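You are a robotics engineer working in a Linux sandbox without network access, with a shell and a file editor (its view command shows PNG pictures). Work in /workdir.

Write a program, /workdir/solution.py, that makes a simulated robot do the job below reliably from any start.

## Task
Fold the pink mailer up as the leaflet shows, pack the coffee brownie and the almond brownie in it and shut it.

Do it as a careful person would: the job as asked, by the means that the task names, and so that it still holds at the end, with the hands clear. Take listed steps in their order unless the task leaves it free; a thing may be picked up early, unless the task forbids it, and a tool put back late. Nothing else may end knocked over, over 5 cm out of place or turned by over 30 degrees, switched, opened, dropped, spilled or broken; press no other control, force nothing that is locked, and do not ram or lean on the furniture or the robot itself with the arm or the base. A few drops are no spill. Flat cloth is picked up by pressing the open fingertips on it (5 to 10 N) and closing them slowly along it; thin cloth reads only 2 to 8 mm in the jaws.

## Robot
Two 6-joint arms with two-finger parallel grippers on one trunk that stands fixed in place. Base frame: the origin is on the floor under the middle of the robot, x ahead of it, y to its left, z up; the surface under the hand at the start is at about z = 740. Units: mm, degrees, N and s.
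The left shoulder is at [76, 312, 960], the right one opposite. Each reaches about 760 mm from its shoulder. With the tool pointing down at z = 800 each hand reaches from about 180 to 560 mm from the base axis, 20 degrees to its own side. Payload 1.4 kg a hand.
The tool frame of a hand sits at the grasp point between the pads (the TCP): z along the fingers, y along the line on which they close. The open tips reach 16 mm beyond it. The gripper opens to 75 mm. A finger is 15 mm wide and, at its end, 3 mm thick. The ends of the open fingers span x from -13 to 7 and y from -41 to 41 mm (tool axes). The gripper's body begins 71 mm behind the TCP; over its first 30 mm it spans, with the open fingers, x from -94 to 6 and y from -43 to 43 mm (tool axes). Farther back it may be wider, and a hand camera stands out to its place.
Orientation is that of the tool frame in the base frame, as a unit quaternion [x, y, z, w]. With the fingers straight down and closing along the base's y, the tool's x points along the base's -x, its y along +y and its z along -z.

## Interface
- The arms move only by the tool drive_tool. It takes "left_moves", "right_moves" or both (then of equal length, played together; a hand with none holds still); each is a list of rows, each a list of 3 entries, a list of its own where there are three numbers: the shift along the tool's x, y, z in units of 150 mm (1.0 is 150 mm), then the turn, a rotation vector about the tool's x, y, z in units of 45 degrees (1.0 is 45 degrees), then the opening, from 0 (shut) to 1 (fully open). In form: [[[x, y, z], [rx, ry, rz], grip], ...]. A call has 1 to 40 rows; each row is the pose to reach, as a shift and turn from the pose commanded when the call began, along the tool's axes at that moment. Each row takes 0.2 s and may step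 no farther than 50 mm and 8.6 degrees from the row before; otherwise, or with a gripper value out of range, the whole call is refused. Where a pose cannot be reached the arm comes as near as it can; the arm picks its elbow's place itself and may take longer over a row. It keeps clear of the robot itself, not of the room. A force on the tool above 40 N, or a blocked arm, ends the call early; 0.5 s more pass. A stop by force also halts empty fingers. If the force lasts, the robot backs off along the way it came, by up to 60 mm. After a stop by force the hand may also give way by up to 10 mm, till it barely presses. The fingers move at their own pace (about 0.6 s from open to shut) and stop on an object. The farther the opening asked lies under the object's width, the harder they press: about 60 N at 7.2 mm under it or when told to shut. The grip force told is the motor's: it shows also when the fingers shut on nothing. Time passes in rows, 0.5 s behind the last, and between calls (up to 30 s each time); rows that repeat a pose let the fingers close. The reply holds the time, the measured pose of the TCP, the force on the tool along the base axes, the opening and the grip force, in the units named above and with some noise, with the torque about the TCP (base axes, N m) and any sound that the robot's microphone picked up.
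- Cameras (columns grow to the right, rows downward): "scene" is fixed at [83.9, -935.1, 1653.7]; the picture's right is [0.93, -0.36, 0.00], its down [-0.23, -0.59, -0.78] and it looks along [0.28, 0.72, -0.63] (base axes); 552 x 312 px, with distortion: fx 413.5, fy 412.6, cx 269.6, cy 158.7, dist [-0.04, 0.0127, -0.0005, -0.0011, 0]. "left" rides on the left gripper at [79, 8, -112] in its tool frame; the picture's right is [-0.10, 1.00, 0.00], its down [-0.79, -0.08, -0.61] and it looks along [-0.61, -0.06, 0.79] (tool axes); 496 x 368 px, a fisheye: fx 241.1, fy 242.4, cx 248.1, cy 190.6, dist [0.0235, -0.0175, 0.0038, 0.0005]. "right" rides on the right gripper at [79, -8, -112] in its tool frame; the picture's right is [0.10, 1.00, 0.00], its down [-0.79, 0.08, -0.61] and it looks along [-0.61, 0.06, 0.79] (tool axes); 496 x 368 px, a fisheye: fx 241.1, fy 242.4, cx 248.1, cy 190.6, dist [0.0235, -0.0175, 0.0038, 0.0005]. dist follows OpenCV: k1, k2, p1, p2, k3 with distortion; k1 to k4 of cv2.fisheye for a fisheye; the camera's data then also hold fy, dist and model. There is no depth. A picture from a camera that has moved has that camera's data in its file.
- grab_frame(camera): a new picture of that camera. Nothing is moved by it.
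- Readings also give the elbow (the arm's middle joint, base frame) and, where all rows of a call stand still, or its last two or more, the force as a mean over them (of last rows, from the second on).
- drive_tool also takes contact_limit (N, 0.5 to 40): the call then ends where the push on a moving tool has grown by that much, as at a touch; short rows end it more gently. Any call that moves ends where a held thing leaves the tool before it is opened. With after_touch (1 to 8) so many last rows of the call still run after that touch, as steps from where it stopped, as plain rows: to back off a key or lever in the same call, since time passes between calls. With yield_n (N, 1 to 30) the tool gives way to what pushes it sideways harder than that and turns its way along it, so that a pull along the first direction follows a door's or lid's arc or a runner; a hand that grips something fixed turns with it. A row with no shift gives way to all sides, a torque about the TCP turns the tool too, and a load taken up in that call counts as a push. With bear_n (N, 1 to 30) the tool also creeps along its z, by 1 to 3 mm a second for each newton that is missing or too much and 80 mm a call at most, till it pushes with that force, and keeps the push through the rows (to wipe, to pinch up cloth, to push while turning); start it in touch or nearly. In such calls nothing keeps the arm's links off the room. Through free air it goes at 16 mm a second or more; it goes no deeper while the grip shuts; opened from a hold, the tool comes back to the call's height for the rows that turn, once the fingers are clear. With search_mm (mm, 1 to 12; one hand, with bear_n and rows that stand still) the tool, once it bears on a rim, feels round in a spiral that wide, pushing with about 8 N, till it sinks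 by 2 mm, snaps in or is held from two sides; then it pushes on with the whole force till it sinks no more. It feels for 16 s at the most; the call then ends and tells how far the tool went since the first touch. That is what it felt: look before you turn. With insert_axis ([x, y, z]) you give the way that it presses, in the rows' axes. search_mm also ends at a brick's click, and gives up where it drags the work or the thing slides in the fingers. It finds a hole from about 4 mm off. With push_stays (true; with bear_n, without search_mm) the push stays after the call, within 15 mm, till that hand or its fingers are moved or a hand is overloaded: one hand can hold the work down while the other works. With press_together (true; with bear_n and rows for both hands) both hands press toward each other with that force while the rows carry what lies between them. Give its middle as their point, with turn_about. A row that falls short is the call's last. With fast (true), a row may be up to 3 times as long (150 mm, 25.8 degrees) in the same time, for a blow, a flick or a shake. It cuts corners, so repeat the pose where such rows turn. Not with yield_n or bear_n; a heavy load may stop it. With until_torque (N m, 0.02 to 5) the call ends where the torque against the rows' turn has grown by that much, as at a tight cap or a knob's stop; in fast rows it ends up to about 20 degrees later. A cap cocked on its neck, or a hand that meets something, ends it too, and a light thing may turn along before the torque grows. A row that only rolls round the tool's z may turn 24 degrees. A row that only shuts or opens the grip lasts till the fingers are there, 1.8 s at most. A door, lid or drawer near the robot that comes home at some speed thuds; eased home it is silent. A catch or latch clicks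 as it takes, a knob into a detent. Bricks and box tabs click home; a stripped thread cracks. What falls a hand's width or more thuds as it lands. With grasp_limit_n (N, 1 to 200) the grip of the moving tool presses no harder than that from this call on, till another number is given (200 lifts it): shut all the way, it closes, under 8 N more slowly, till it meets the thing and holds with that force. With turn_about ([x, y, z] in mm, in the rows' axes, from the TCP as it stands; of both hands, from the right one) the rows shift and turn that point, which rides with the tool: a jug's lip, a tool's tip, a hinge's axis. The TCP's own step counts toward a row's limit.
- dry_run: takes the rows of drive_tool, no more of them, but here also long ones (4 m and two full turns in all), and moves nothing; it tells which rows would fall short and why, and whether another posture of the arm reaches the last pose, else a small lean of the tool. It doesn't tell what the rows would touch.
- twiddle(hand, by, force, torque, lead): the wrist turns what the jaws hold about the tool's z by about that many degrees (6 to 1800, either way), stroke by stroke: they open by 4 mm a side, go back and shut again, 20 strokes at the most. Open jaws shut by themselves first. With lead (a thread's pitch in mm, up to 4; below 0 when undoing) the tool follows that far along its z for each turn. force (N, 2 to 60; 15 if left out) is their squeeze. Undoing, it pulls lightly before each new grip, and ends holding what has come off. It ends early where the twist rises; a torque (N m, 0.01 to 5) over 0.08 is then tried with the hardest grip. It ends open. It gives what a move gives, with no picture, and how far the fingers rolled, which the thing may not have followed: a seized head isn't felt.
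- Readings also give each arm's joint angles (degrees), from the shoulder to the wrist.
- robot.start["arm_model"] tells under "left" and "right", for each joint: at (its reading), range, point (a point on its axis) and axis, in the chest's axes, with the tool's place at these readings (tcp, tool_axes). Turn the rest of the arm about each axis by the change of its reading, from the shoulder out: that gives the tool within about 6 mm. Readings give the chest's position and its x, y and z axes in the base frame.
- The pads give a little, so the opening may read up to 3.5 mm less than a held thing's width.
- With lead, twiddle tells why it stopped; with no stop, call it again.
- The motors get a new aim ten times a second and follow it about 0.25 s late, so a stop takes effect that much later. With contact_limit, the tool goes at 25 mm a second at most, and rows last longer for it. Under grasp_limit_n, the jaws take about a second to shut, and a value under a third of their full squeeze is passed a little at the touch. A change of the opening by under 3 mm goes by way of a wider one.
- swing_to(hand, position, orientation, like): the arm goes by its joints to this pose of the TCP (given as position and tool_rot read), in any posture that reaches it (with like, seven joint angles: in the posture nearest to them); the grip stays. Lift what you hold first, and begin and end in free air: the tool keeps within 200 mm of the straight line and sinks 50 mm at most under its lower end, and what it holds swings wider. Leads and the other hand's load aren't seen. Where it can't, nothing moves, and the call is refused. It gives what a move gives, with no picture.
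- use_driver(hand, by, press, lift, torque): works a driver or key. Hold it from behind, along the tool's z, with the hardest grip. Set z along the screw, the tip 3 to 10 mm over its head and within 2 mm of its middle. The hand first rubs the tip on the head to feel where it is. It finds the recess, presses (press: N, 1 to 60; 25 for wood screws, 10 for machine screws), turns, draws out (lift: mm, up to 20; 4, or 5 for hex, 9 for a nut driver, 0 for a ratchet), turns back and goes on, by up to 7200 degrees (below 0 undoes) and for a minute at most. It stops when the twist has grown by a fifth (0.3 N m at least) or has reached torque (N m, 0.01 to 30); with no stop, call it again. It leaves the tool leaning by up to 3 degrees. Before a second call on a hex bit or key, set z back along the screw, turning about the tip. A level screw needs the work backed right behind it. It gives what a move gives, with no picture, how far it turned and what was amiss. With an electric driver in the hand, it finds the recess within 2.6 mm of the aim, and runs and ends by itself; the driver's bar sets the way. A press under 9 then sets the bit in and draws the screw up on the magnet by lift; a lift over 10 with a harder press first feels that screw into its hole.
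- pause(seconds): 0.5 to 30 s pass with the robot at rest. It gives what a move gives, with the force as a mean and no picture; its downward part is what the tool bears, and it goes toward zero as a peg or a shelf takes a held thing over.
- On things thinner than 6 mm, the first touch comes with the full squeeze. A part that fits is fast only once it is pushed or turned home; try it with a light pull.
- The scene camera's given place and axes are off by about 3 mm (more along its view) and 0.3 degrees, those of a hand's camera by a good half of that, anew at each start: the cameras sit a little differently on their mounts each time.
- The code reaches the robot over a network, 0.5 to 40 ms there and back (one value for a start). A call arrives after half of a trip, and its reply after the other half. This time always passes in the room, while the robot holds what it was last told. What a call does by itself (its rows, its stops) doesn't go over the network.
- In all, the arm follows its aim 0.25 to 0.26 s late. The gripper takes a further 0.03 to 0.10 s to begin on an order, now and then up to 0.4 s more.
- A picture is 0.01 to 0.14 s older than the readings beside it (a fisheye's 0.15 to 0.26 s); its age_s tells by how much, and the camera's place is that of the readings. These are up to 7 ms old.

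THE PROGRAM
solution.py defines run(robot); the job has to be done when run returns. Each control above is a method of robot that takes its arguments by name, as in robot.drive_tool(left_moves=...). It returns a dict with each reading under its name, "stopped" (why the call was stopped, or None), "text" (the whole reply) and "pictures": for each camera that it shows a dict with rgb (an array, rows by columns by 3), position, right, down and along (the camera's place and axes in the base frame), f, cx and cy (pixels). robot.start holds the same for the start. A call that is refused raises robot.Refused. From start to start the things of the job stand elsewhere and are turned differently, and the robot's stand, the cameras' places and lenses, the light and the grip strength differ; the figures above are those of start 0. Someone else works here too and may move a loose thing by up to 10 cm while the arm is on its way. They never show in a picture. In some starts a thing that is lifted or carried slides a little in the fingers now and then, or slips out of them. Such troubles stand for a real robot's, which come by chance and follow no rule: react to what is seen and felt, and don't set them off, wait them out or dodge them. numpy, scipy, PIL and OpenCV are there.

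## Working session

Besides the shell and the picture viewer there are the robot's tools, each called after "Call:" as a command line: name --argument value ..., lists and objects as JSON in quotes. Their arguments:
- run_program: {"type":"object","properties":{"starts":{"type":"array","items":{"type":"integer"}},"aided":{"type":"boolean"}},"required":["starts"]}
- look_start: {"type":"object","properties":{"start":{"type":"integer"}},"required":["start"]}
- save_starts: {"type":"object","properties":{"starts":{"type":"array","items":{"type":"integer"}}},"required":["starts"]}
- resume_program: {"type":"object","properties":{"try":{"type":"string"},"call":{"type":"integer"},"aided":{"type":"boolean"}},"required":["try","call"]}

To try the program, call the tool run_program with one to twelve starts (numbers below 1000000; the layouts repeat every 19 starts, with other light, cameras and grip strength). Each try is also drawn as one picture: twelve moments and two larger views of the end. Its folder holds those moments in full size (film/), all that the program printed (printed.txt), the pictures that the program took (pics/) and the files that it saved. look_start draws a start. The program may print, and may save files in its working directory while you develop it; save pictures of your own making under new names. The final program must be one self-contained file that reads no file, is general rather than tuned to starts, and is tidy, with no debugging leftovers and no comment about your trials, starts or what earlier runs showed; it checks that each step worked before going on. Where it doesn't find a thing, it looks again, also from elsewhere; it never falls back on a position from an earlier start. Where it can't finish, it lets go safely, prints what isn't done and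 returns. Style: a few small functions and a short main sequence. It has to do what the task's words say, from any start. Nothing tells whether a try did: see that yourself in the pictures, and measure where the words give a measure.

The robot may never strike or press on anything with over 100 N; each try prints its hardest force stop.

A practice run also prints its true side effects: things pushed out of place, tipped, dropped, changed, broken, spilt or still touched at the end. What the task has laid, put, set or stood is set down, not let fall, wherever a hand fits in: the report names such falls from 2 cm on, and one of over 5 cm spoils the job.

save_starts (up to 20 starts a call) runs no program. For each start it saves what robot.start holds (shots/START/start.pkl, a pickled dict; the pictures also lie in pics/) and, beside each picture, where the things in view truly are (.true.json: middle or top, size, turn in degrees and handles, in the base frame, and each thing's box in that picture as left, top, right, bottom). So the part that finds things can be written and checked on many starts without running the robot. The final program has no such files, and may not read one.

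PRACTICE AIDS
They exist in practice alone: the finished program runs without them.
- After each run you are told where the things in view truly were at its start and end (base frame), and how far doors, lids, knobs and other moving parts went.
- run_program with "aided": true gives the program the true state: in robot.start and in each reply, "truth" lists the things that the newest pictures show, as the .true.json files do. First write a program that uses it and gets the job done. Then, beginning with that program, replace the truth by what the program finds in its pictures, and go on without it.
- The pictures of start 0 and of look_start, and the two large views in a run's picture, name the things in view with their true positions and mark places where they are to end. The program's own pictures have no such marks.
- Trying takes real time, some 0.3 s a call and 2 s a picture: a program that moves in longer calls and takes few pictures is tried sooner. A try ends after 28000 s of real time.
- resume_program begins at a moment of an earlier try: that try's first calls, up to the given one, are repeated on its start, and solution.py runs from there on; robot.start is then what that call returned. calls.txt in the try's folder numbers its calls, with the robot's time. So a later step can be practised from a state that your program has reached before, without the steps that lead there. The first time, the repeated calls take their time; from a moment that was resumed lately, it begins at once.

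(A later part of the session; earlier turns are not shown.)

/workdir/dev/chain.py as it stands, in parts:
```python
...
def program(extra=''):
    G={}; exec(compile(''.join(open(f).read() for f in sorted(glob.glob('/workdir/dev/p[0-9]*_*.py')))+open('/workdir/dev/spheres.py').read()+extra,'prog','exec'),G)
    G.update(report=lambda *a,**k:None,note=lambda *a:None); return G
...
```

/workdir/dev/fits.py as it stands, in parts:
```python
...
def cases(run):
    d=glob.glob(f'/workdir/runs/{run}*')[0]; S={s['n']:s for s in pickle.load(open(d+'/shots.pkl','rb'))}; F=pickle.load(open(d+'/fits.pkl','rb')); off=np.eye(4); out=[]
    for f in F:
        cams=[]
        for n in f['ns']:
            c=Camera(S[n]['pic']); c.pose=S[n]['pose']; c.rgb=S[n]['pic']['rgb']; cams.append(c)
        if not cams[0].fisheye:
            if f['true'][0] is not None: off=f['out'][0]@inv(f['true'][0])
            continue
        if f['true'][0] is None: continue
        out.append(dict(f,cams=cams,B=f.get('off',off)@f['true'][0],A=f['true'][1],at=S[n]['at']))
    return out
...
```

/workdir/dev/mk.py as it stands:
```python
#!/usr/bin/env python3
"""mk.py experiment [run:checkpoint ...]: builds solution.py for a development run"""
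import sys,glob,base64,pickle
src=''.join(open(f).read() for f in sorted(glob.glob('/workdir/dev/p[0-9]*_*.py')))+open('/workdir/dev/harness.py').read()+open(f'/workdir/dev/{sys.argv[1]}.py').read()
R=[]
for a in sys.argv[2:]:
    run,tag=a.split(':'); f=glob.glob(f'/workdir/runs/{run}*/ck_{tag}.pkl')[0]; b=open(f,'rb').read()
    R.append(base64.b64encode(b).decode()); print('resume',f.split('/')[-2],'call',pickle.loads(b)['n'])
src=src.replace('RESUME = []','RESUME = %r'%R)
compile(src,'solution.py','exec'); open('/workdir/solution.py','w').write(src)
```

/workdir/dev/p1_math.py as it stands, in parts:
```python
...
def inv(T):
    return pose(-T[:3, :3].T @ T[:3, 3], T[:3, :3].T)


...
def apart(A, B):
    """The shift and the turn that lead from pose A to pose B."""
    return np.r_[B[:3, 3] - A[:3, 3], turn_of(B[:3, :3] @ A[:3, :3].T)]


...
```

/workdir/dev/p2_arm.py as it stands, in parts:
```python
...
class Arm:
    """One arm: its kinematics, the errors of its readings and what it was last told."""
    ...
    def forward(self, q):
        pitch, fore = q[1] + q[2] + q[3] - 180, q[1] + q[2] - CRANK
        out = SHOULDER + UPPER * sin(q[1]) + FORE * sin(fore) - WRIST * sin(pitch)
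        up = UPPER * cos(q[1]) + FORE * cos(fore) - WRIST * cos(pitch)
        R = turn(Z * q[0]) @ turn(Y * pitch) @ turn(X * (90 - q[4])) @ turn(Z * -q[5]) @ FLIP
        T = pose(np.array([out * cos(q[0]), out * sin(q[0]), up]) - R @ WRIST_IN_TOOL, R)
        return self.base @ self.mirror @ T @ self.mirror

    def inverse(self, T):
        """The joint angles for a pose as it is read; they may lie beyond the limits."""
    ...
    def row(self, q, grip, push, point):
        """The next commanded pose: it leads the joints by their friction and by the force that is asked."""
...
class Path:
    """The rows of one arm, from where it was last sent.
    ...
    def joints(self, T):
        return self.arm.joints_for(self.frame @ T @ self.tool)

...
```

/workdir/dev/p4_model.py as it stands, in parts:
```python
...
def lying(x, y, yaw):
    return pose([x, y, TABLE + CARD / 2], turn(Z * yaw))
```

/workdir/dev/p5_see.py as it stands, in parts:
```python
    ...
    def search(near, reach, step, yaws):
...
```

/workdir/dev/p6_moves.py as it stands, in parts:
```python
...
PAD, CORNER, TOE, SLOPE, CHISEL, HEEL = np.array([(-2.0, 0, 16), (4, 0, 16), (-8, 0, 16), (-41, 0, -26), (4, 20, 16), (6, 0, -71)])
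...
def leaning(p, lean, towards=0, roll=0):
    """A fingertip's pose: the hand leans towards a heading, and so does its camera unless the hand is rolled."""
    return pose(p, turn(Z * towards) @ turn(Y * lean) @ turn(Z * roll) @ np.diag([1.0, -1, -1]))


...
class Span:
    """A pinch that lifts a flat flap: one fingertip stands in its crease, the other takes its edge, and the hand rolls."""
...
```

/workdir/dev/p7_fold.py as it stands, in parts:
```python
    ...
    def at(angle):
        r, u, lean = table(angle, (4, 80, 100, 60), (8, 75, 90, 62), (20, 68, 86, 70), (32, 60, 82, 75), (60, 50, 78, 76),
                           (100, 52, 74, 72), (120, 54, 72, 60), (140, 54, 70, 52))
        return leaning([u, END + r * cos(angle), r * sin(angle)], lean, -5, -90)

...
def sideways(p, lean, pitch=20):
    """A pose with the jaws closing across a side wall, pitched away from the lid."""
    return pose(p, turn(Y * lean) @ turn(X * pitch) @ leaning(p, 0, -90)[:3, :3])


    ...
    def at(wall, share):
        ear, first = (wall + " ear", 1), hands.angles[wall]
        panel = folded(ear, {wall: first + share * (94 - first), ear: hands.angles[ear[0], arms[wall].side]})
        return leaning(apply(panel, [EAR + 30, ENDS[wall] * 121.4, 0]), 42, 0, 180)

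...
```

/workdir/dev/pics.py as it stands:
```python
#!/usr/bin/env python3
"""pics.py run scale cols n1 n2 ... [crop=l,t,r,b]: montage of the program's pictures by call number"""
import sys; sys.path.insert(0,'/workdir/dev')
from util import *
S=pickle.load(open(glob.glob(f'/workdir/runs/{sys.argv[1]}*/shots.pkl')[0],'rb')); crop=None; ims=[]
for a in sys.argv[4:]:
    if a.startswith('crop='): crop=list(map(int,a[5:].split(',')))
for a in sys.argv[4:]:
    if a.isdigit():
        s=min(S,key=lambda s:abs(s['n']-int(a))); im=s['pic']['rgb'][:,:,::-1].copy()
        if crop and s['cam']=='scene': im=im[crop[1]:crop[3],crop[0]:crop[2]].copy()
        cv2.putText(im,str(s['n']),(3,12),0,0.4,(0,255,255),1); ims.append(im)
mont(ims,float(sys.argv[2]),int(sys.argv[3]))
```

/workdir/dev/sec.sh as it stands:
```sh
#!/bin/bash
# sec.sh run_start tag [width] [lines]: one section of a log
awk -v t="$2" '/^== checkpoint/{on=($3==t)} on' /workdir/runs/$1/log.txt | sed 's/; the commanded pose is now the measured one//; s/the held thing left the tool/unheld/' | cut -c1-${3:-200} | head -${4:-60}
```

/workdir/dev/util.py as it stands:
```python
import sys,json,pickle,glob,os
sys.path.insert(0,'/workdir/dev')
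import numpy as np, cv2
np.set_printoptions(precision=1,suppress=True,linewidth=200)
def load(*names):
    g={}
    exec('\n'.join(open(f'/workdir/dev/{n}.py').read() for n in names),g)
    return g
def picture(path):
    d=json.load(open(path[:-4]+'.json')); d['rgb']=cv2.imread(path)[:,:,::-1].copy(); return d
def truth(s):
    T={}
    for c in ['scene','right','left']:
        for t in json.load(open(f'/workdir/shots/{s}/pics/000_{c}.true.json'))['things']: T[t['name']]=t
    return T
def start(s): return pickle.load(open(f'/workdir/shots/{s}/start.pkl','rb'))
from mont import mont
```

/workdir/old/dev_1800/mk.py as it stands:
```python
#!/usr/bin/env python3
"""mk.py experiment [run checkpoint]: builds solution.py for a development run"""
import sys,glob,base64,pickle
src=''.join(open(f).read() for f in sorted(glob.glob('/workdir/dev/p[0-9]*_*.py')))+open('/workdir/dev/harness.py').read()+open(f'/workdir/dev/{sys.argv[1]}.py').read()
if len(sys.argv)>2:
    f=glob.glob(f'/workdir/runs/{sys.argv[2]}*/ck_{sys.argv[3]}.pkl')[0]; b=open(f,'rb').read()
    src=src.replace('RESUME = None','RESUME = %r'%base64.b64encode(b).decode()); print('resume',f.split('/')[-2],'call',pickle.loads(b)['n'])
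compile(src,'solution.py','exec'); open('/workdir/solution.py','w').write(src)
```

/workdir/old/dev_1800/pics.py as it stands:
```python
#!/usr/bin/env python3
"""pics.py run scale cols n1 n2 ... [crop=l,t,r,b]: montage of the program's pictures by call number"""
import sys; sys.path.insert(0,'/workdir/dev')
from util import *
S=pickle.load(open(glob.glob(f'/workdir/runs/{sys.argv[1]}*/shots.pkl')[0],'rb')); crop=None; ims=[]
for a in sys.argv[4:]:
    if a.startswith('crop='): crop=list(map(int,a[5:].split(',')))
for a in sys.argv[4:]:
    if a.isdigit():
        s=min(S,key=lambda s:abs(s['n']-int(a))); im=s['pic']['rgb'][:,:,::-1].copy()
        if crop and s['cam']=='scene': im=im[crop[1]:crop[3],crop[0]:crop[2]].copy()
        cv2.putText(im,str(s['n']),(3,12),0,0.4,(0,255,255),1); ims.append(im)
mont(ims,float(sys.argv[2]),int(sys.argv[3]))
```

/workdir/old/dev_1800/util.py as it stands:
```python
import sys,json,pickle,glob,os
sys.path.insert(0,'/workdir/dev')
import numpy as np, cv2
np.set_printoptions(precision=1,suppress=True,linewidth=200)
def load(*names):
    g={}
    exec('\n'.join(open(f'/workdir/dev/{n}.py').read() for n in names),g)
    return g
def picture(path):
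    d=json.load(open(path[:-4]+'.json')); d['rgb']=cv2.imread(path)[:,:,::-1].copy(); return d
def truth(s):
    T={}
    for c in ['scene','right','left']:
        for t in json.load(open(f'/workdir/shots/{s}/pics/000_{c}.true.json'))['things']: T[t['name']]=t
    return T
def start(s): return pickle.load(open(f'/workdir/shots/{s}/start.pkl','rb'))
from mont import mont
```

```bash
cd /workdir; for s in 047_start17 047_start14 048_start1 048_start4 048_start6 048_start14; do echo "== $s"; dev/sec.sh $s turn_ears 170 40 | grep fit | tail -1;  dev/sec.sh $s raise_sides 190 200 | grep -E "fit|rolled|squared|pressed|landed|click" | head -11; done
```

```text
== 047_start17
   . fit 0.98
#279 landed: F=67 B=46 Rfe=93 | l tip(-99,79,65) off(-2,4,-1) F(0,-1,-5) g62 | r tip(96,-55,70) off(-1,5,2) F(0,-1,-6) g0
#281 squared: F=92 B=92 Rfe=91 Lbe=69 | l tip(-104,28,61) off(-7,1,4) F(4,0,-15) g62 | r tip(97,-27,60) off(1,1,3) F(-1,2,-13) g0
#284 pressed: Lbe=72 | l tip(-103,-7,60) off(-5,-3,3) F(3,2,-23) g48 | r tip(167,-24,106) off(0,4,0) F(0,-1,0) g0
#290 rolled: B=89 Rbe=90 Ro=89 Rr=58 Ri=109 Lbe=80 box=429,2,-89,0 | l tip(-101,-5,60) off(-4,-1,3) F(2,1,-23) g48 | r tip(88,38,41) off(-2,14,16) F(-3,2,-8) g16
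  #296 t=639.6 ['heard: click, click'] @ lock_side:7<raise_side:7<raise_sides:1
#301 fit 0.99 0.3s true(430,2,-89) err(9.3,1.2,0.1) F=91 B=88[92] Lid=-2[-7] Rfe=90[85] Rbe=90[85] Ro=90[96] Rr=90 Ri=90 Lfe=91[85] Lbe=79[85]
   . fit 1.0
#308 rolled: B=87 Lbe=90 Lo=90 Lr=32 Li=131 box=434,0,-91,0 | l tip(-84,35,38) off(5,12,14) F(2,1,-6) g17 | r tip(99,-42,69) off(-2,2,3) F(0,0,-15) g9
  #325 t=693.1 ['heard: click, click'] @ press_rim:3<lock_side:11<raise_side:7
#333 fit 0.93 0.6s true(434,0,-91) err(3.8,-10.8,-0.2) F=91[103] Lid=-2[5] Rfe=90 Rbe=90 Ro=90 Rr=90 Ri=89 Lbe=90[79] Lo=90 Lr=93 Li=87[90]
   . fit 1.0
== 047_start14
== 048_start1
#343 fit 0.94 0.5s true(434,3,-93) err(0.5,-0.5,0.2) Rfe=90[85] Rbe=80[85] Ri=19 Lfe=85 Lbe=81[84] Li=15
#346 landed: Rfe=90 Rbe=80 | l tip(-99,81,62) off(-2,2,-3) F(0,-1,-5) g62 | r tip(96,-51,67) off(-1,5,0) F(1,-2,-4) g0
#347 squared:  | l tip(-104,26,57) off(-6,-1,1) F(3,0,-13) g62 | r tip(98,-29,61) off(1,-1,3) F(-2,3,-14) g0
#349 pressed:  | l tip(-104,-10,56) off(-6,-6,0) F(3,2,-22) g48 | r tip(168,-18,113) off(2,11,6) F(-2,-1,-2) g0
#355 rolled:  | r tip(86,37,41) off(-4,13,17) F(-3,2,-8) g18
  #359 t=734.0 ['heard: click, click'] @ lock_side:6<raise_side:7<raise_sides:1
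#365 fit 0.83 0.2s true(437,6,-92) err(1.1,-2.7,-0.2) F=91 B=87 Lid=-6 Rfe=90 Rbe=90 Ro=90 Rr=83[90] Ri=97[90] Lfe=85 Lbe=78[84]
#374 rolled: F=91 B=87 Lid=-6 Rbe=90 Ro=90 Rr=83 Ri=97 Lbe=78 box=437,5,-92,0 | l tip(-84,29,30) off(5,5,6) F(2,0,-3) g18 | r tip(97,-42,69) off(-1,2,3) F(0,0,-15) g9
  #384 t=793.9 ['heard: click, click'] @ press_rim:3<lock_side:11<raise_side:7
#392 fit 0.84 0.2s true(443,1,-94) err(1.7,4.1,-1.0) Rfe=90 Rbe=90 Ro=90 Rr=85[90] Ri=94[90] Lfe=90 Lo=90 Lr=91 Li=88
== 048_start4
#328 fit 0.80 0.5s true(429,-5,-91) err(-1.5,-0.5,0.1) Rfe=88 Rbe=80[85] Ri=16 Lfe=87 Lbe=79[86] Li=15[-26]
#334 landed: Rfe=88 Rbe=80 | l tip(-96,82,63) off(1,0,-1) F(0,0,-6) g62 | r tip(98,-57,68) off(1,2,0) F(0,0,-6) g0
#335 squared:  | l tip(-100,29,61) off(-4,2,3) F(2,-1,-13) g61 | r tip(100,-28,60) off(4,1,3) F(-3,2,-14) g0
#337 pressed:  | l tip(-100,-4,61) off(-3,-1,3) F(2,1,-22) g53 | r tip(167,-24,109) off(1,5,4) F(-1,-1,-1) g0
#342 rolled:  | l tip(-97,-4,61) off(0,-1,2) F(1,1,-21) g48 | r tip(86,42,44) off(-4,19,20) F(-3,0,-6) g18
  #357 t=754.8 ['heard: click, click'] @ press_rim:3<lock_side:11<raise_side:7
#362 fit 0.90 0.2s true(433,2,-89) err(-2.0,-2.7,-0.1) F=84[88] B=84 Rfe=90 Rbe=90 Ro=90 Rr=84[90] Ri=97[90] Lfe=86 Lbe=79[86]
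#370 rolled: F=84 B=84 Rfe=90 Rbe=90 Ro=90 Rr=84 Ri=97 box=437,11,-89,0 | l tip(-85,39,48) off(5,14,23) F(4,6,-13) g18 | r tip(96,-44,67) off(-5,3,1) F(2,-2,-12) g9
  #374 t=795.0 ['heard: click, click'] @ press_rim:3<lock_side:11<raise_side:7
#382 fit 0.58 0.2s true(436,-1,-90) err(-1.7,17.3,0.2) Rfe=90 Rbe=90 Ro=90 Rr=84[90] Ri=95[90] Lfe=90 Lbe=90 Lo=90 Lr=87 Li=92
== 048_start6
#322 fit 0.97 0.5s true(436,2,-92) err(-0.0,0.0,-0.3) Rfe=90[85] Rbe=80[85] Ri=14 Lfe=89[85] Lbe=78[85] Li=2[-19]
#327 landed: Rfe=90 Rbe=80 box=424,-5,-92,0 | l tip(-99,77,63) off(-1,1,-2) F(0,-1,-5) g62 | r tip(97,-63,68) off(0,2,0) F(0,0,-6) g0
#328 squared:  | l tip(-103,27,58) off(-4,-1,2) F(2,0,-13) g62 | r tip(98,-28,62) off(2,0,4) F(-3,3,-15) g0
#330 pressed:  | l tip(-103,-10,56) off(-4,-6,0) F(3,2,-23) g50 | r tip(168,-27,105) off(2,2,-1) F(0,-1,1) g0
#335 rolled:  | l tip(-104,-12,57) off(-4,-8,1) F(3,3,-23) g48 | r tip(89,38,38) off(-1,14,14) F(-3,0,-6) g17
  #350 t=726.3 ['heard: click, click'] @ press_rim:3<lock_side:11<raise_side:7
#355 fit 0.87 0.3s true(437,11,-90) err(0.3,-2.8,-0.2) F=84[88] B=84 Rfe=90 Rbe=90 Ro=90 Rr=82[90] Ri=99[90] Lfe=89[85] Lbe=65[85]
#364 rolled: F=84 B=84 Rbe=90 Ro=90 Rr=82 Ri=99 Lbe=65 box=425,4,-90,0 | l tip(-81,11,13) off(8,-13,-13) F(-1,-1,2) g18 | r tip(97,-42,70) off(-6,3,4) F(1,0,-15) g9
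#386 fit 0.87 0.5s true(437,6,-90) err(0.2,-2.7,-0.5) Rfe=90 Rbe=90 Ro=90 Rr=82[90] Ri=97[90] Lfe=81[85] Lbe=68[85] Lr=7[61] Li=67[60]
#393 rolled: Ri=97 Lfe=81 Lbe=68 Lr=7 Li=67 box=426,-1,-90,0 | l tip(-80,12,14) off(9,-12,-12) F(-1,0,1) g17
#421 fit 0.84 0.3s true(442,-79,-90) err(0.4,-1.5,0.2) F=91[88] B=84 Rfe=90 Rbe=90 Ro=90 Rr=82 Ri=97 Li=64[60]
#429 rolled: F=91 Li=64 box=431,-86,-90,0 | l tip(-82,10,13) off(8,-13,-11) F(0,1,0) g17
== 048_start14
#346 fit 0.88 0.5s true(436,3,-92) err(0.2,-0.7,0.0) Rfe=91[85] Rbe=83 Ri=15 Lfe=91 Lbe=68 Li=15
#350 landed: Rfe=91 Rbe=83 box=440,7,-91,0 | l tip(-110,89,56) off(-5,4,-5) F(0,-2,-4) g62 | r tip(96,-63,67) off(-1,0,0) F(1,0,-6) g0
#351 squared:  | l tip(-112,37,61) off(-6,8,4) F(3,-2,-13) g62 | r tip(96,-34,61) off(-1,-6,4) F(-2,4,-15) g0
#353 pressed:  | l tip(-112,-2,57) off(-6,0,1) F(3,1,-22) g48 | r tip(168,-25,110) off(2,3,3) F(-2,0,-2) g0
#361 rolled:  | r tip(85,36,40) off(-5,12,15) F(-2,0,-6) g16
  #376 t=776.5 ['heard: click, click'] @ press_rim:3<lock_side:11<raise_side:7
#381 fit 0.88 0.3s true(438,11,-90) err(1.7,13.9,4.8) F=84[88] B=84[80] Lid=-0[9] Rfe=90 Rbe=90 Ro=90 Rr=87[90] Ri=94[90] Lfe=90 Lbe=66[70]
#390 rolled: F=84 B=84 Rbe=90 Ro=90 Rr=87 Ri=94 Lbe=66 box=442,15,-89,0 | l tip(-73,36,42) off(16,11,16) F(0,0,-4) g17 | r tip(101,-44,69) off(-1,4,3) F(0,-1,-14) g9
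  #397 t=828.9 ['heard: click, click'] @ press_rim:3<lock_side:11<raise_side:7
#405 fit 0.75 0.3s true(447,-3,-94) err(-2.0,25.9,0.3) Rfe=90 Rbe=90 Ro=90 Rr=90[87] Ri=89[94] Lfe=90 Lo=90 Lr=90 Li=90
```

```bash
cd /workdir; dev/sec.sh 047_start17 turn_ears 200 30; for s in 0 1 4 6 14; do echo == $s; dev/sec.sh 048_start$s turn_ears 200 30 | grep -E "back ear top|fit"; done
```

```text
== checkpoint turn_ears call 233 t=502.9
#240 back ear top: B=47 Lbe=153 | l tip(-52,58,33) off(3,5,7) F(1,2,-2) g0 | r tip(141,-13,2) off(2,-1,1) F(0,0,-18) g55
#242 back ear free: Lbe=79 | l tip(-181,45,65) off(0,5,2) F(0,-1,0) g0
#247 front ear top: F=64 Lfe=172 box=427,0,-90,0 | l tip(-54,-56,23) off(1,-8,1) F(0,-1,-1) g0
#249 front ear free: Lfe=91 | l tip(-181,-30,57) off(0,2,0) F(0,0,0) g0
#253 fit 0.98 0.4s true(427,0,-90) err(3.2,2.0,0.0) Ri=15 Lfe=91[85] Lbe=79[85] Li=15[18]
   . fit 0.98
#262 back ear top: B=52 Rbe=154 | l tip(-141,-12,3) off(-1,-1,1) F(0,0,-19) g55 | r tip(57,55,27) off(1,-5,-2) F(-2,4,-3) g0
#264 back ear free: Rbe=80 | r tip(180,46,62) off(0,0,-4) F(1,-1,2) g0
#268 front ear top: Rfe=172 | r tip(54,-60,27) off(-1,-8,0) F(-1,-1,-1) g0
#270 front ear free: Rfe=90 | r tip(180,-36,60) off(0,3,-2) F(1,-1,1) g0
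#274 fit 0.98 0.5s true(427,0,-90) err(3.2,1.5,0.5) Rfe=90[85] Rbe=80[85] Ri=15[19] Lfe=91[85] Lbe=79[85] Li=15[18]
   . fit 0.98
== 0
#384 back ear top:  | l tip(-54,55,32) off(2,-1,4) F(2,4,-4) g0 | r tip(140,-15,2) off(0,-3,1) F(0,0,-19) g55
#398 fit 0.90 0.6s true(437,-2,-88) err(-0.5,0.2,0.6) Ri=25[28] Lfe=91[85] Lbe=66[85] Li=16
#405 back ear top: Lfe=91 Lbe=66 | l tip(-144,-17,0) off(-4,-6,-3) F(0,0,-17) g55 | r tip(57,61,29) off(2,4,2) F(-1,1,-1) g0
#417 fit 0.89 0.4s true(437,-2,-88) err(0.0,0.0,0.5) Rfe=90[85] Rbe=82[85] Ri=25[30] Lfe=91 Lbe=66 Li=16
== 1
#309 back ear top: box=434,2,-93,0 | l tip(-56,55,22) off(-2,0,-5) F(-1,-1,3) g0 | r tip(142,-14,1) off(2,-3,-2) F(0,0,-18) g55
#322 fit 0.93 0.4s true(434,3,-93) err(0.5,-0.5,0.2) Ri=19 Lfe=85 Lbe=81[85] Li=15[10]
#331 back ear top: Lfe=85 Lbe=81 | l tip(-142,-14,-1) off(-2,-3,-4) F(0,0,-16) g55 | r tip(55,58,30) off(0,0,1) F(-1,2,-2) g0
#343 fit 0.94 0.5s true(434,3,-93) err(0.5,-0.5,0.2) Rfe=90[85] Rbe=80[85] Ri=19 Lfe=85 Lbe=81[84] Li=15
== 4
#296 back ear top: box=433,4,-91,0 | l tip(-52,56,32) off(2,0,4) F(2,4,-4) g0 | r tip(144,-14,-1) off(3,-2,-2) F(0,0,-17) g55
#307 fit 0.81 0.7s true(429,-5,-91) err(-1.5,1.5,0.1) Ri=16 Lfe=87 Lbe=79[85] Li=15[-22]
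#316 back ear top: Lfe=87 Lbe=79 | l tip(-140,-13,3) off(1,-1,1) F(0,0,-19) g55 | r tip(57,58,31) off(0,-2,0) F(-2,4,-3) g0
#328 fit 0.80 0.5s true(429,-5,-91) err(-1.5,-0.5,0.1) Rfe=88 Rbe=80[85] Ri=16 Lfe=87 Lbe=79[86] Li=15[-26]
== 6
#288 back ear top: box=424,-5,-92,0 | l tip(-55,53,29) off(0,-2,2) F(3,5,-4) g0 | r tip(141,-12,2) off(1,0,0) F(0,0,-18) g55
#301 fit 0.97 0.5s true(436,2,-93) err(-0.0,0.0,0.3) Ri=14 Lfe=89[85] Lbe=78[85] Li=2[-20]
#308 back ear top: Lfe=89 Lbe=78 box=424,-5,-93,0 | l tip(-141,-16,-1) off(-1,-4,-2) F(0,0,-17) g55 | r tip(53,62,34) off(-1,4,4) F(-1,2,-2) g0
#322 fit 0.97 0.5s true(436,2,-92) err(-0.0,0.0,-0.3) Rfe=90[85] Rbe=80[85] Ri=14 Lfe=89[85] Lbe=78[85] Li=2[-19]
== 14
#312 back ear top: box=440,6,-91,0 | l tip(-51,48,22) off(4,-9,-6) F(0,3,-1) g0 | r tip(142,-17,1) off(2,-5,-2) F(0,0,-18) g55
#325 fit 0.92 0.5s true(436,2,-92) err(-1.0,0.3,0.0) Ri=15[-26] Lfe=91[85] Lbe=68[86] Li=15[-26]
#334 back ear top: Lfe=91 Lbe=68 | l tip(-138,-12,1) off(2,0,-2) F(0,0,-17) g55 | r tip(57,60,23) off(1,-6,-5) F(-1,3,-2) g0
#346 fit 0.88 0.5s true(436,3,-92) err(0.2,-0.7,0.0) Rfe=91[85] Rbe=83 Ri=15 Lfe=91 Lbe=68 Li=15
```

```bash
cd /workdir; for s in 2 9 13; do echo == $s; grep -E "slid|fit |STOP|reach|FAILED" runs/048_start$s/log.txt | grep -v "^   \." | tail -22 | head -16 | cut -c1-190; done
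```

```text
== 2
  #197 STOPPED stopped in row 34 (left hand): the force on the tool passed its limit at 40 N (the readings are from after the @ push_back:20<finish_back:1<bend:5
#204 fit 0.69 0.3s true(308,36,-132) err(1.4,-1.8,-0.0) B=52[49] Lid=1[6]
#209 fit 0.78 1.0s true(308,36,-132) err(1.3,-1.6,0.0) B=52[48] Lid=1[6] Rw=1[5] Lfe=0[4] Lr=0[-6]
#216 slid:  | l tip(-85,-20,4) off(-1,5,3) F(2,2,-7) g0 | r tip(32,206,4) off(45,-32,2) F(-8,6,-12) g0
#223 fit 0.88 0.4s true(387,-2,-96) err(0.5,-1.6,-0.4) Rw=1[7] Lfe=0[5] Lr=0[-10]
#230 slid:  | l tip(-130,-12,3) off(-1,7,3) F(0,-3,-7) g0 | r tip(130,9,4) off(12,-37,2) F(-2,8,-11) g0
#236 fit 0.88 0.4s true(387,-2,-96) err(0.2,-1.7,-0.4) Rw=1[4] Lfe=0[5] Lr=0[-17]
#243 slid: 
#250 fit 0.88 0.4s true(387,-2,-96) err(-0.9,-0.9,-0.4) Rw=1[4] Lfe=0[10] Lw=0[5] Lr=0[-20]
#257 slid:  | r tip(129,10,4) off(12,-32,2) F(-2,7,-11) g0
#263 fit 0.87 0.3s true(387,-2,-96) err(0.1,-1.3,-0.4) Rbe=-1[4] Rw=1[5] Lfe=0[8] Lw=0[5] Lr=0[-20]
#270 slid: 
#276 fit 0.87 0.2s true(386,-2,-96) err(-0.2,-1.0,-0.4) Rw=1 Lfe=0[8] Lw=0[5] Lr=0[-20]
#283 slid:  | r tip(130,8,4) off(13,-39,3) F(-3,8,-12) g0
#289 fit 0.88 0.4s true(386,-3,-96) err(-0.5,-1.6,-0.4) Rbe=-1[4] Rw=1[5] Lfe=0[7] Lw=0[4] Lr=0[-22]
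#296 slid: 
== 9
#177 fit 0.97 0.2s true(294,-1,-60) err(0.8,-1.2,-0.0) 
  #184 STOPPED stopped in row 26 (right hand): the arm was blocked (hand on something outside); the commanded pose is now the @ lift:6<loosen_back:2<bend:5
#191 fit 0.97 0.2s true(286,-3,-62) err(0.5,-1.3,-0.2) 
#196 slid:  | l tip(-99,57,3) off(3,0,2) F(-2,0,-8) g0 | r tip(99,-52,4) off(-11,-44,2) F(2,10,-18) g0
#202 fit 0.97 0.1s true(287,-2,-61) err(-0.4,-1.5,-0.6) 
#208 slid:  | l tip(-99,59,3) off(3,1,2) F(-1,0,-8) g0 | r tip(101,-44,4) off(-11,-32,3) F(3,8,-15) g0
#214 fit 0.96 0.1s true(292,0,-59) err(0.1,-1.4,-0.3) 
#219 slid:  | l tip(-93,61,3) off(1,0,2) F(0,0,-7) g0 | r tip(99,-60,4) off(-5,-26,2) F(2,7,-15) g0
#225 fit 0.97 0.1s true(291,0,-59) err(-0.4,-0.8,-0.3) 
#229 slid:  | l tip(-94,63,3) off(0,5,2) F(0,-1,-8) g0
#236 fit 0.97 0.1s true(291,0,-59) err(-0.7,-1.2,-0.5) 
#240 slid: 
#246 fit 0.96 0.1s true(291,-1,-59) err(-0.1,-1.6,-0.3) 
#251 slid:  | l tip(-96,62,3) off(-2,0,2) F(0,0,-8) g0
#257 fit 0.97 0.1s true(291,-1,-59) err(-0.1,-2.1,-0.3) 
#262 slid:  | r tip(98,-62,4) off(-5,-33,2) F(1,8,-17) g0
== 13
#5 fit 0.97 0.1s true(454,100,-154) err(3.3,2.3,0.0) 
#81 fit 0.97 0.1s true(454,100,-154) err(2.7,3.2,-0.2) 
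#109 fit 0.94 0.1s true(452,96,-154) err(-0.3,-0.6,-0.3) 
#113 slid:  | l tip(86,-44,2) off(-9,-1,1) F(4,2,-7) g0 | r tip(83,181,3) off(16,2,2) F(-6,1,-11) g0
#119 fit 0.94 0.1s true(409,12,-110) err(0.5,-2.0,-0.1) 
#123 slid:  | l tip(-90,-46,2) off(-10,7,1) F(4,-2,-6) g0 | r tip(117,52,3) off(11,-13,2) F(-3,5,-11) g0
#130 fit 0.93 0.1s true(408,2,-101) err(-0.2,-2.3,-0.0) 
#135 slid:  | l tip(-108,-19,2) off(-4,11,1) F(2,-3,-6) g0 | r tip(116,20,3) off(10,-16,2) F(-3,6,-11) g0
#141 fit 0.92 0.1s true(408,2,-101) err(0.1,-1.3,-0.0) 
#145 slid:  | l tip(-112,-21,2) off(-10,9,1) F(3,-3,-6) g0 | r tip(117,21,4) off(12,-13,2) F(-3,5,-11) g0
#151 fit 0.93 0.1s true(408,1,-100) err(-0.2,-1.5,-0.2) 
#157 slid:  | r tip(113,19,4) off(5,-13,3) F(-2,5,-10) g0
#163 fit 0.93 0.1s true(408,1,-100) err(-0.7,-1.8,-0.2) 
#167 slid:  | r tip(115,20,3) off(8,-12,2) F(-2,5,-10) g0
#174 fit 0.92 0.1s true(408,1,-100) err(-0.3,-1.4,-0.2) 
#178 slid: 
```

```bash
cd /workdir; for s in 047_start17 048_start1 048_start4 048_start14; do echo "== $s"; dev/sec.sh $s pack_both 200 60 | grep -vE "^   \." | grep -E "down|leant|STOP|true|FAIL" | head -12; done; cat dev/geo.py
```

```text
== 047_start17
#337 almond true (382,-438,750,179,0) err [ 1.  -5.  -0.5]
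#339 almond true (382,-438,750,179,0) err [ 3.  -5.  -0.5]
#351 down: Lid=-6 box=443,1,-97,0 alm=464,8,752,-91 | r tip(-2,26,8) off(-2,1,-3) F(0,0,-1) g40
#356 fit 0.88 0.6s true(444,1,-97) err(2.0,-2.2,-0.4) F=91[95] Lid=-3[1] Ro=90 Rr=90 Ri=89 Lbe=90 Lo=90 Lr=93 Li=87
#359 almond true (463,7,753,-91,0) err [ 2.6 -3.5 -0.5]
#363 coffee true (382,446,750,179,0) err [ 0. -2.  1.]
#367 coffee true (382,446,750,179,0) err [ 4. -2.  1.]
#379 down: cof=420,8,768,83 | l tip(1,-21,23) off(1,1,12) F(0,0,-6) g40
#384 fit 0.57 0.5s true(443,1,-97) err(2.3,3.2,-2.2) F=89[92] B=86 Ro=90 Rr=90 Ri=89 Lbe=90 Lo=90 Lr=93 Li=87
#387 coffee true (419,9,753,85,0) err [ 2.8 -3.2  2. ]
== 048_start1
#397 almond true (383,-446,750,1,0) err [-1.  -1.   0.5] mark 0.38
#400 almond true (383,-446,750,1,0) err [-1. -1. -1.] mark 0.38
#408 down:  | r tip(4,22,12) off(4,-5,-2) F(0,1,-2) g40
#414 fit 0.84 0.2s true(443,1,-94) err(-1.2,3.4,-1.0) Rfe=90 Rbe=90 Ro=90 Rr=85[90] Ri=94[90] Lfe=90 Lbe=90 Lo=90 Lr=91 Li=88
#419 almond true (468,-6,753,84,0) err [-1.1 -0.4  0.5] mark 0.43
#424 coffee true (380,444,750,180,0) err [1. 0. 0.] mark 0.37
#430 coffee true (380,444,750,180,0) not found mark 0.14
#435 fit 0.83 0.1s true(443,1,-94) err(0.2,4.5,-0.5) Rfe=90 Rbe=90 Ro=90 Rr=85[90] Ri=94[90] Lfe=90 Lo=90 Lr=91 Li=88
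#440 coffee true (380,444,750,180,0) err [1. 0. 0.] mark 0.37
#443 coffee true (380,444,750,180,0) not found mark 0.14
#448 fit 0.82 0.1s true(443,1,-94) err(1.3,3.6,-0.5) Rfe=90 Rbe=90 Ro=90 Rr=85[90] Ri=94[90] Lfe=90 Lo=90 Lr=91 Li=88
#453 coffee true (380,444,750,180,0) err [1. 0. 0.] mark 0.37
== 048_start4
#387 almond true (387,-435,750,179,0) err [ 0.  -1.  -0.5] mark 0.39
#390 almond true (387,-435,750,179,0) err [ 0. -1.  1.] mark 0.32
#399 fit 0.53 0.2s true(436,-1,-90) err(-2.5,13.5,0.8) Rfe=90 Ro=90 Rr=84 Ri=95 Lfe=90 Lbe=90 Lo=90 Lr=87 Li=92
#404 almond true (325,-411,750,175,0) err [ 2.  -2.  -0.5] mark 0.39
#407 almond true (325,-411,750,175,0) err [-1. -1.  1.] mark 0.34
#416 down:  | r tip(6,20,13) off(6,-7,-1) F(-1,2,-3) g40
#422 fit 0.53 0.2s true(436,-1,-90) err(-3.5,9.7,0.8) Rfe=90 Ro=90 Rr=84 Ri=95 Lfe=90 Lbe=90 Lo=90 Lr=87 Li=92
#426 almond true (460,6,753,-92,0) err [-0.3  1.3  0.5] mark 0.43
#431 coffee true (386,450,750,180,0) err [0. 1. 0.] mark 0.4
#436 coffee true (386,450,750,180,0) err [3.  3.  1.5] mark 0.3
  #446 t=930.2 ['the left forearm leant on something, up to 13 N'] @ pack:14<pack_both:2<steps:3
  #447 STOPPED stopped in row 6 (left hand): the arm was blocked (forearm on something outside); the commanded pose is now th @ set_down:1<pack:15<pack_both:2
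== 048_start14
#410 almond true (391,-437,750,-179,0) err [ 1.6 -3.6 -1. ] mark 0.39
#416 almond true (391,-437,750,-179,0) err [ 0.6 -2.6 -1. ] mark 0.34
#425 down:  | r tip(3,23,12) off(2,-4,-2) F(0,1,-2) g40
#431 fit 0.76 0.2s true(448,-3,-94) err(-1.7,23.9,0.5) Rfe=90 Rbe=90 Ro=90 Rr=90 Ri=89 Lfe=90 Lbe=90 Lo=90 Lr=90 Li=90
#435 almond true (471,-3,753,-95,0) err [ 1.   0.5 -2. ] mark 0.43
#440 coffee true (444,541,750,91,0) err [ 0.5  3.5 -1. ] mark 0.36
#443 coffee true (444,541,750,91,0) err [-0.5  5.5 -1. ] mark 0.34
  #453 t=934.1 ['the left forearm leant on something, up to 12 N'] @ pack:14<pack_both:2<steps:3
  #454 t=935.8 ['the left forearm leant on something, up to 15 N'] @ set_down:1<pack:15<pack_both:2
#454 down:  | l tip(16,40,65) off(16,60,51) F(1,-6,-16) g40
  #455 STOPPED stopped in row 1 (left hand): the arm was blocked (forearm on something outside); the commanded pose is now th @ set_down:3<pack:15<pack_both:2
  #455 t=936.6 ['the left forearm leant on something, up to 20 N'] @ set_down:3<pack:15<pack_both:2
"""design helpers: hand surface points against the card's panels"""
import sys,pickle; sys.path.insert(0,'/workdir/dev')
from util import *
G=load('p1_math','p2_arm','p3_cam','p4_model'); globals().update(G)
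def thick(z): return np.interp(-z,[-16,0,20,40,60],[3,5,11.5,21,32])
def hand_points(gap):
    P=[];N=[]
    for z in np.arange(16,-61,-4.):
        lo=np.interp(-z,[-16,38,53],[-8,-60,-100])
        for x in np.linspace(4,lo,max(3,int((4-lo)/6))):
            for s in(1,-1):
                for y in(0,thick(z)): P.append((x,s*(gap/2+y),z)); N.append('finger')
    for x in np.linspace(-94,6,15):
        for y in np.linspace(-43,43,13):
            for z in(-71,-81,-91,-101):
                P.append((x,y,z)); N.append('body')
    for a in range(0,360,30):
        for z in range(-100,-200,-15): P.append((-44+30*cos(a),30*sin(a),z)); N.append('motor')
    for x in(64,80,96):
        for y in(-18,0,18):
            for z in(-102,-118,-134): P.append((x,y,z)); N.append('cam')
    for x in range(4,64,8): P.append((x,0,-121)); N.append('cam')
    return np.array(P,float),np.array(N)
def panel_dist(name,angles,P):
    q=apply(inv(folded(name,angles)),P); o=np.array(PANELS[name][3],float); a=o; b=np.roll(o,-1,0); e=b-a
    d=q[:,None,:2]-a; t=np.clip((d*e).sum(2)/((e*e).sum(1)+1e-9),0,1); dd=np.linalg.norm(d-t[...,None]*e,axis=2).min(1)
    cross=((a[:,1]>q[:,None,1])!=(b[:,1]>q[:,None,1]))&(q[:,None,0]<a[:,0]+(q[:,None,1]-a[:,1])*e[:,0]/(e[:,1]+1e-12))
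    return np.hypot(np.where(cross.sum(1)%2,0,dd),q[:,2])-1.5
def near(T,gap,angles,skip=(),limit=10):
    """T in the box frame"""
    P,N=hand_points(gap); P=apply(T,P); out={}
    for n in PANELS:
        if n in skip: continue
        d=panel_dist(n,angles,P)
        if d.min()<limit: out[n if isinstance(n,str) else n[0]+('R' if n[1]>0 else 'L')]=f'{N[d.argmin()]}{d.min():.0f}'
    m=(N!='finger')|(hand_points(gap)[0][:,2]<-5)
    if P[m,2].min()<limit: out['table']=f'{N[m][P[m,2].argmin()]}{P[m,2].min()+1.5:.0f}'
    return out
ST=start(17); L,R=Arm(ST,'left'),Arm(ST,'right')
def box_at(x,y,yaw): return pose([x,y,741.5],turn(Z*(yaw-90)))
def tool(p,along,camera,tip=TIP):
    Rm=facing(along,camera); return pose(np.asarray(p,float)-Rm@np.asarray(tip,float),Rm)
def trunk(arm,T,gap=0):
    A=arm.balls(arm.joints_for(T),gap)[7:]; return (np.linalg.norm(np.maximum(0,abs(A[:,:3]-[10,0,820])-[150,445,35]),axis=1)-A[:,3]).min()
def aimed(lean,yaw,cam=-Y):
    """hand's top leans towards +u by lean, then the whole hand is yawed about z"""
    Rm=turn(Z*yaw); return Rm@np.array([-sin(lean),0,-cos(lean)]),Rm@np.asarray(cam,float)
def mir(T): return np.diag([-1.,1,1,1])@T@np.diag([1.,-1,1,1])
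def lean(u,v): return unit([-np.tan(np.radians(u)),-np.tan(np.radians(v)),-1])
def both(box,TL,TR,gl=0,gr=0): return clearance(L.balls(L.joints_for(box@TL),gl),R.balls(R.joints_for(box@TR),gr))
def key(T,tip=TIP): return T@pose(-np.asarray(tip,float))
CORNER=np.array([4.,0,16])
```

```bash
cd /workdir; python3 dev/pics.py 048_start1 0.8 3 424 430 400 392 391 419; grep -hE "^#[0-9]+ (coffee|almond)" runs/048*/log.txt | awk '{print $2, $NF}' | sort | awk '{a[$1]=a[$1]" "$2} END{for(k in a)print k,a[k]}'
```

```text
almond  0.17 0.17 0.18 0.18 0.18 0.18 0.18 0.18 0.18 0.19 0.19 0.2 0.22 0.22 0.22 0.22 0.25 0.26 0.26 0.29 0.29 0.29 0.31 0.31 0.32 0.32 0.32 0.32 0.32 0.33 0.34 0.34 0.35 0.35 0.36 0.36 0.38 0.38 0.38 0.38 0.38 0.38 0.38 0.38 0.38 0.38 0.39 0.39 0.39 0.39 0.39 0.39 0.39 0.39 0.39 0.39 0.39 0.39 0.39 0.39 0.39 0.4 0.4 0.4 0.4 0.4 0.4 0.43 0.43 0.43
coffee  0.04 0.04 0.05 0.05 0.05 0.05 0.05 0.06 0.06 0.07 0.08 0.09 0.09 0.09 0.1 0.11 0.11 0.12 0.12 0.13 0.14 0.14 0.14 0.17 0.17 0.18 0.19 0.19 0.2 0.2 0.21 0.21 0.22 0.22 0.22 0.22 0.22 0.23 0.24 0.24 0.24 0.24 0.25 0.26 0.27 0.28 0.28 0.28 0.3 0.3 0.3 0.33 0.33 0.34 0.34 0.35 0.35 0.35 0.35 0.36 0.36 0.36 0.36 0.37 0.37 0.37 0.37 0.37 0.39 0.4 0.4 0.42
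```

View /workdir/v/m.png

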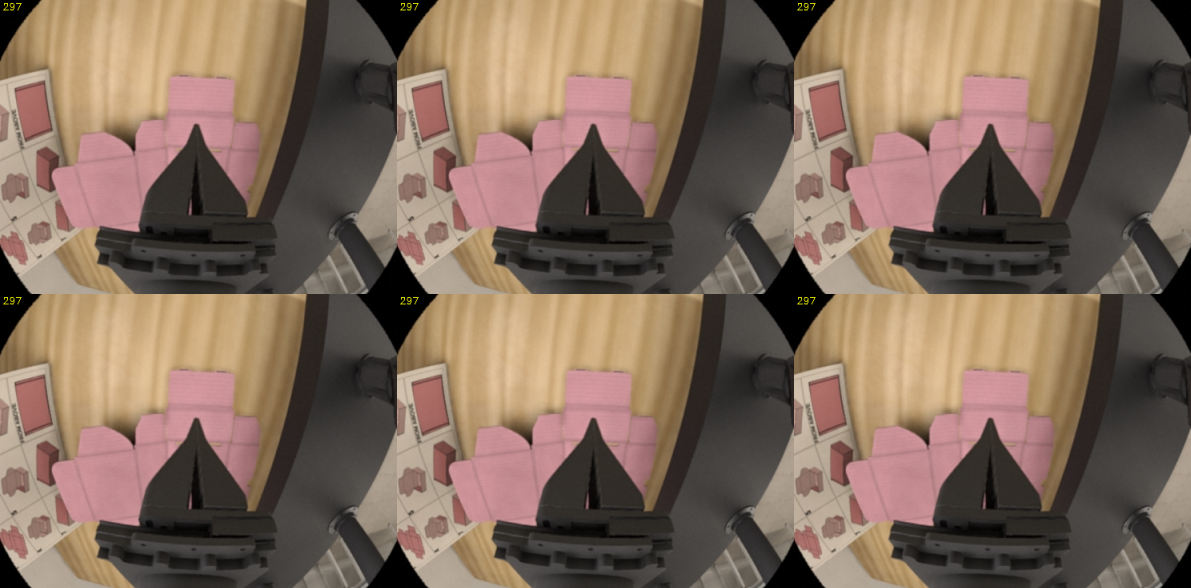

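```bash
cd /workdir; sed -i "s#glob.glob(f'/workdir/runs/{sys.argv\[1\]}\*/shots.pkl')\[0\]#sorted(glob.glob(f'/workdir/runs/{sys.argv[1]}*'))[0]+'/shots.pkl'#" dev/pics.py; sed -i "s#d=glob.glob(f'/workdir/runs/{run}\*')\[0\]#d=sorted(glob.glob(f'/workdir/runs/{run}*'))[0]#" dev/fits.py; sed -i "s#f=glob.glob(f'/workdir/runs/{run}\*/ck_{tag}.pkl')\[0\]#f=sorted(glob.glob(f'/workdir/runs/{run}*'))[0]+f'/ck_{tag}.pkl'#" dev/mk.py; python3 dev/pics.py 048_start1 0.8 3 424 430 400 392 391 419; grep -hE "coffee.*mark 0\.(0|1[0-4])" runs/048*/log.txt | cut -c1-100
```

```text
#430 coffee true (380,444,750,180,0) not found mark 0.14
#443 coffee true (380,444,750,180,0) not found mark 0.14
#456 coffee true (380,444,750,180,0) err [2. 0. 0.] mark 0.14
#466 coffee true (500,-13,773,-95,15) not found mark 0.06
#469 coffee true (500,-13,773,-95,15) not found mark 0.05
#472 coffee true (500,-13,773,-95,15) not found mark 0.05
#475 coffee true (500,-13,773,-95,15) not found mark 0.05
#478 coffee true (500,-13,773,-95,15) not found mark 0.12
#481 coffee true (500,-13,773,-95,15) not found mark 0.12
#484 coffee true (500,-13,773,-95,15) not found mark 0.11
#488 coffee true (500,-13,773,-95,15) not found mark 0.07
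#491 coffee true (500,-13,773,-95,15) not found mark 0.08
#494 coffee true (500,-13,773,-95,15) not found mark 0.05
#459 coffee true (487,-13,773,90,0) not found mark 0.06
#463 coffee true (487,-13,773,90,0) not found mark 0.04
#466 coffee true (487,-13,773,90,0) not found mark 0.09
#469 coffee true (487,-13,773,90,0) not found mark 0.04
#472 coffee true (487,-13,773,90,0) not found mark 0.09
#475 coffee true (487,-13,773,90,0) not found mark 0.11
#478 coffee true (487,-13,773,90,0) not found mark 0.13
#482 coffee true (487,-13,773,90,0) not found mark 0.09
#488 coffee true (487,-13,773,90,0) not found mark 0.05
```

View /workdir/v/m.png

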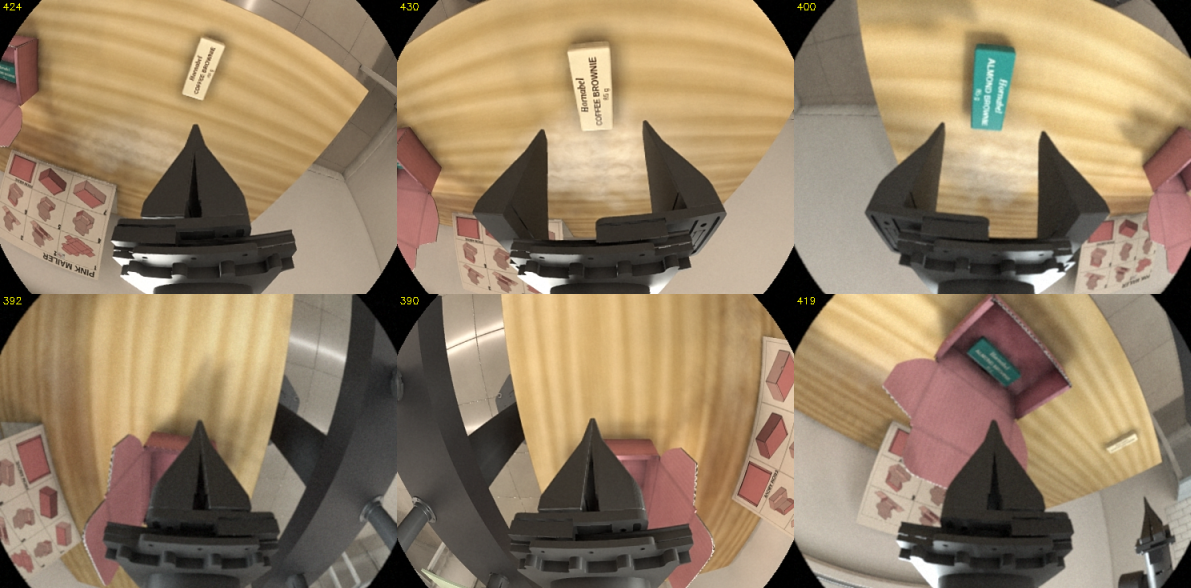

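```bash
cd /workdir; for s in 047_start17 048_start1 048_start4 048_start6 048_start14; do echo "== $s"; dev/sec.sh $s raise_sides 400 200 | grep -E "rolled|rim |click|STOP" | python3 -c "
import sys,re
side=None
for l in sys.stdin:
    if 'rolled' in l:
        side='l' if side else 'r'
        if side=='l' and '$s'=='048_start6': break
        print(); print(side.upper(),end=': ')
    if 'click' in l: print('CLICK',end=' '); continue
    if 'STOP' in l: print('u' if 'unheld' in l else 'STOP',end=' '); continue
    m=re.search(side+r' tip\((.*?)\) off\S+ F\((.*?)\) g(\d+)',l); t=re.search(r'rim (\S+) (\S+) (\S+):',l)
    if m: print(('[%s/%s]'%(t[2],t[3]) if t and t[1]!='7' else '')+m[1]+' g'+m[3]+';',end=' ')
print()
"; done
```

```text
== 047_start17
u 
R: 88,38,41 g16; 93,-40,71 g9; u CLICK 93,-40,70 g9; u 
L: -84,35,38 g17; u -92,-38,72 g8; [27/0]-95,-42,65 g12; -92,-37,71 g9; [27/-3]-92,-42,66 g11; -90,-38,71 g9; [28/-3]-92,-42,65 g11; -91,-37,71 g9; CLICK [28/-6]-91,-41,63 g12; -88,-37,68 g10; 
== 048_start1
u 
R: 86,37,41 g18; 92,-42,70 g12; u CLICK 93,-42,69 g9; u 
L: -84,29,30 g18; u -92,-41,68 g9; [27/0]-94,-46,61 g11; -91,-41,69 g9; [27/-3]-92,-46,61 g11; -90,-41,68 g9; [28/-3]-92,-45,61 g11; -90,-40,68 g9; CLICK [28/-6]-90,-45,59 g10; -88,-40,66 g10; 
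== 048_start4
u 
R: 86,42,44 g18; u 94,-41,69 g9; [27/0]95,-45,62 g12; 93,-41,69 g9; [27/-3]93,-45,62 g11; 91,-40,69 g9; [28/-3]93,-45,62 g11; 91,-40,69 g9; [28/-6]91,-45,62 g11; 89,-40,69 g10; STOP CLICK [30/-3]93,-45,60 g10; 90,-41,67 g9; u 
L: -85,39,48 g18; u -92,-34,71 g9; CLICK [27/0]-94,-38,66 g10; -91,-34,69 g9; 
== 048_start6
u 
R: 89,38,38 g17; 95,-43,72 g9; [27/0]98,-45,66 g10; 94,-43,71 g9; [27/-3]95,-45,66 g11; 92,-42,71 g9; [28/-3]94,-46,65 g11; 91,-40,71 g9; [28/-6]92,-44,65 g10; 87,-40,72 g9; [30/0]95,-46,64 g10; 92,-41,70 g9; CLICK [30/-3]93,-44,64 g10; 88,-40,70 g9; 
== 048_start14
u 
R: 85,36,40 g16; 91,-42,71 g9; u [27/0]92,-48,63 g11; 90,-41,71 g9; [27/-3]89,-47,63 g11; 88,-41,71 g9; [28/-3]89,-46,63 g11; 88,-40,71 g9; [28/-6]87,-46,63 g11; 85,-40,71 g10; STOP CLICK [30/-3]88,-46,61 g10; 86,-41,69 g9; u 
L: -73,36,42 g17; -86,-43,70 g9; [27/0]-87,-48,63 g11; -85,-42,70 g10; [27/-3]-86,-48,63 g11; -84,-42,70 g9; CLICK [28/-3]-86,-47,61 g12; -83,-41,68 g9; 
```

```bash
cd /workdir/dev; cat > t1.py <<'E'
from chain import *
G=program(); globals().update({k:v for k,v in G.items() if not k.startswith('__') and k not in('start','truth','program')})
ST=start(17); R=Arm(ST,'right')
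def dev(tag,box,T,tip,F):
    p=Path(R,box,tip); q=p.joints(T); R.q=q; R.lead=np.zeros(6)
    C=R.row(q,0,p.frame[:3,:3]@F,inv(p.tool)[:3,3]); d=apart(R.forward(q),C)
    print(tag,'dq',R.inverse(C)-q,'tcp',round(np.linalg.norm(d[:3])),'rot',round(np.linalg.norm(d[3:])),'q',q.round())
for f,l in((27,0),(30,0),(30,-3),(30,-6),(35,0)): dev(f'rim {f} {l}',lying(435,0,-90),sideways([95.5,-42,66],l,48),HEEL,-Z*f)
class H: pass
for b in((385,0,-90),(410,0,-96),(294,0,-60),(320,0,-55)):
    s=Span(None,R,(118,63),-Y,0,58); dev(f'back {b}',lying(*b),s.at(58,-1.5,1),[s.x,np.sign(s.start[:3,1]@s.inward)*29,16],-Z*18)
for lean,tow in((35,-15),(46,-22),(40,0)): dev(f'hold {lean}',lying(392,0,-90),leaning((0,-100,1.5),lean,tow),CORNER,-Z*18)
E
python3 t1.py
```

```text
rim 27 0 dq [ 0.   7.2  4.2 12.5 -2.4 -0. ] tcp 136 rot 24 q [ 35.  35. 126. -23. 115.  25.]
rim 30 0 dq [ 0.   8.   4.7 13.9 -2.7 -0. ] tcp 150 rot 27 q [ 35.  35. 126. -23. 115.  25.]
rim 30 -3 dq [ 0.   8.   4.6 13.1 -3.4  0.4] tcp 146 rot 26 q [ 35.  36. 124. -21. 117.  24.]
rim 30 -6 dq [ 0.   7.9  4.6 12.3 -4.   0.9] tcp 142 rot 25 q [ 36.  36. 123. -20. 120.  22.]
rim 35 0 dq [ 0.   9.3  5.4 16.2 -3.2 -0. ] tcp 174 rot 31 q [ 35.  35. 126. -23. 115.  25.]
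back (385, 0, -90) dq [ 0.   5.1  2.7 13.7 -8.2  3.7] tcp 108 rot 21 q [ 42.  44. 132. -46. 124. -65.]
back (410, 0, -96) dq [-0.   5.1  2.7 12.3 -9.1  3.7] tcp 105 rot 20 q [ 41.  45. 127. -39. 128. -60.]
back (294, 0, -60) dq [ 0.   5.   2.8 19.4 -4.1  3.7] tcp 137 rot 27 q [ 44.  42. 145. -65. 101. -83.]
back (320, 0, -55) dq [ 0.   5.5  3.2 20.5 -2.8  3.7] tcp 154 rot 29 q [ 39.  44. 140. -61.  93. -88.]
hold 35 dq [ 0.   4.6  3.  10.   2.6 -0. ] tcp 95 rot 18 q [ 48.  28. 133. -12.  75. -23.]
hold 46 dq [ 0.   4.6  3.  14.7  2.6 -0. ] tcp 115 rot 22 q [ 47.  28. 145. -37.  75. -15.]
hold 40 dq [ 0.   4.6  2.9  9.5  5.2 -0. ] tcp 92 rot 18 q [ 43.  29. 132. -11.  62. -39.]
```

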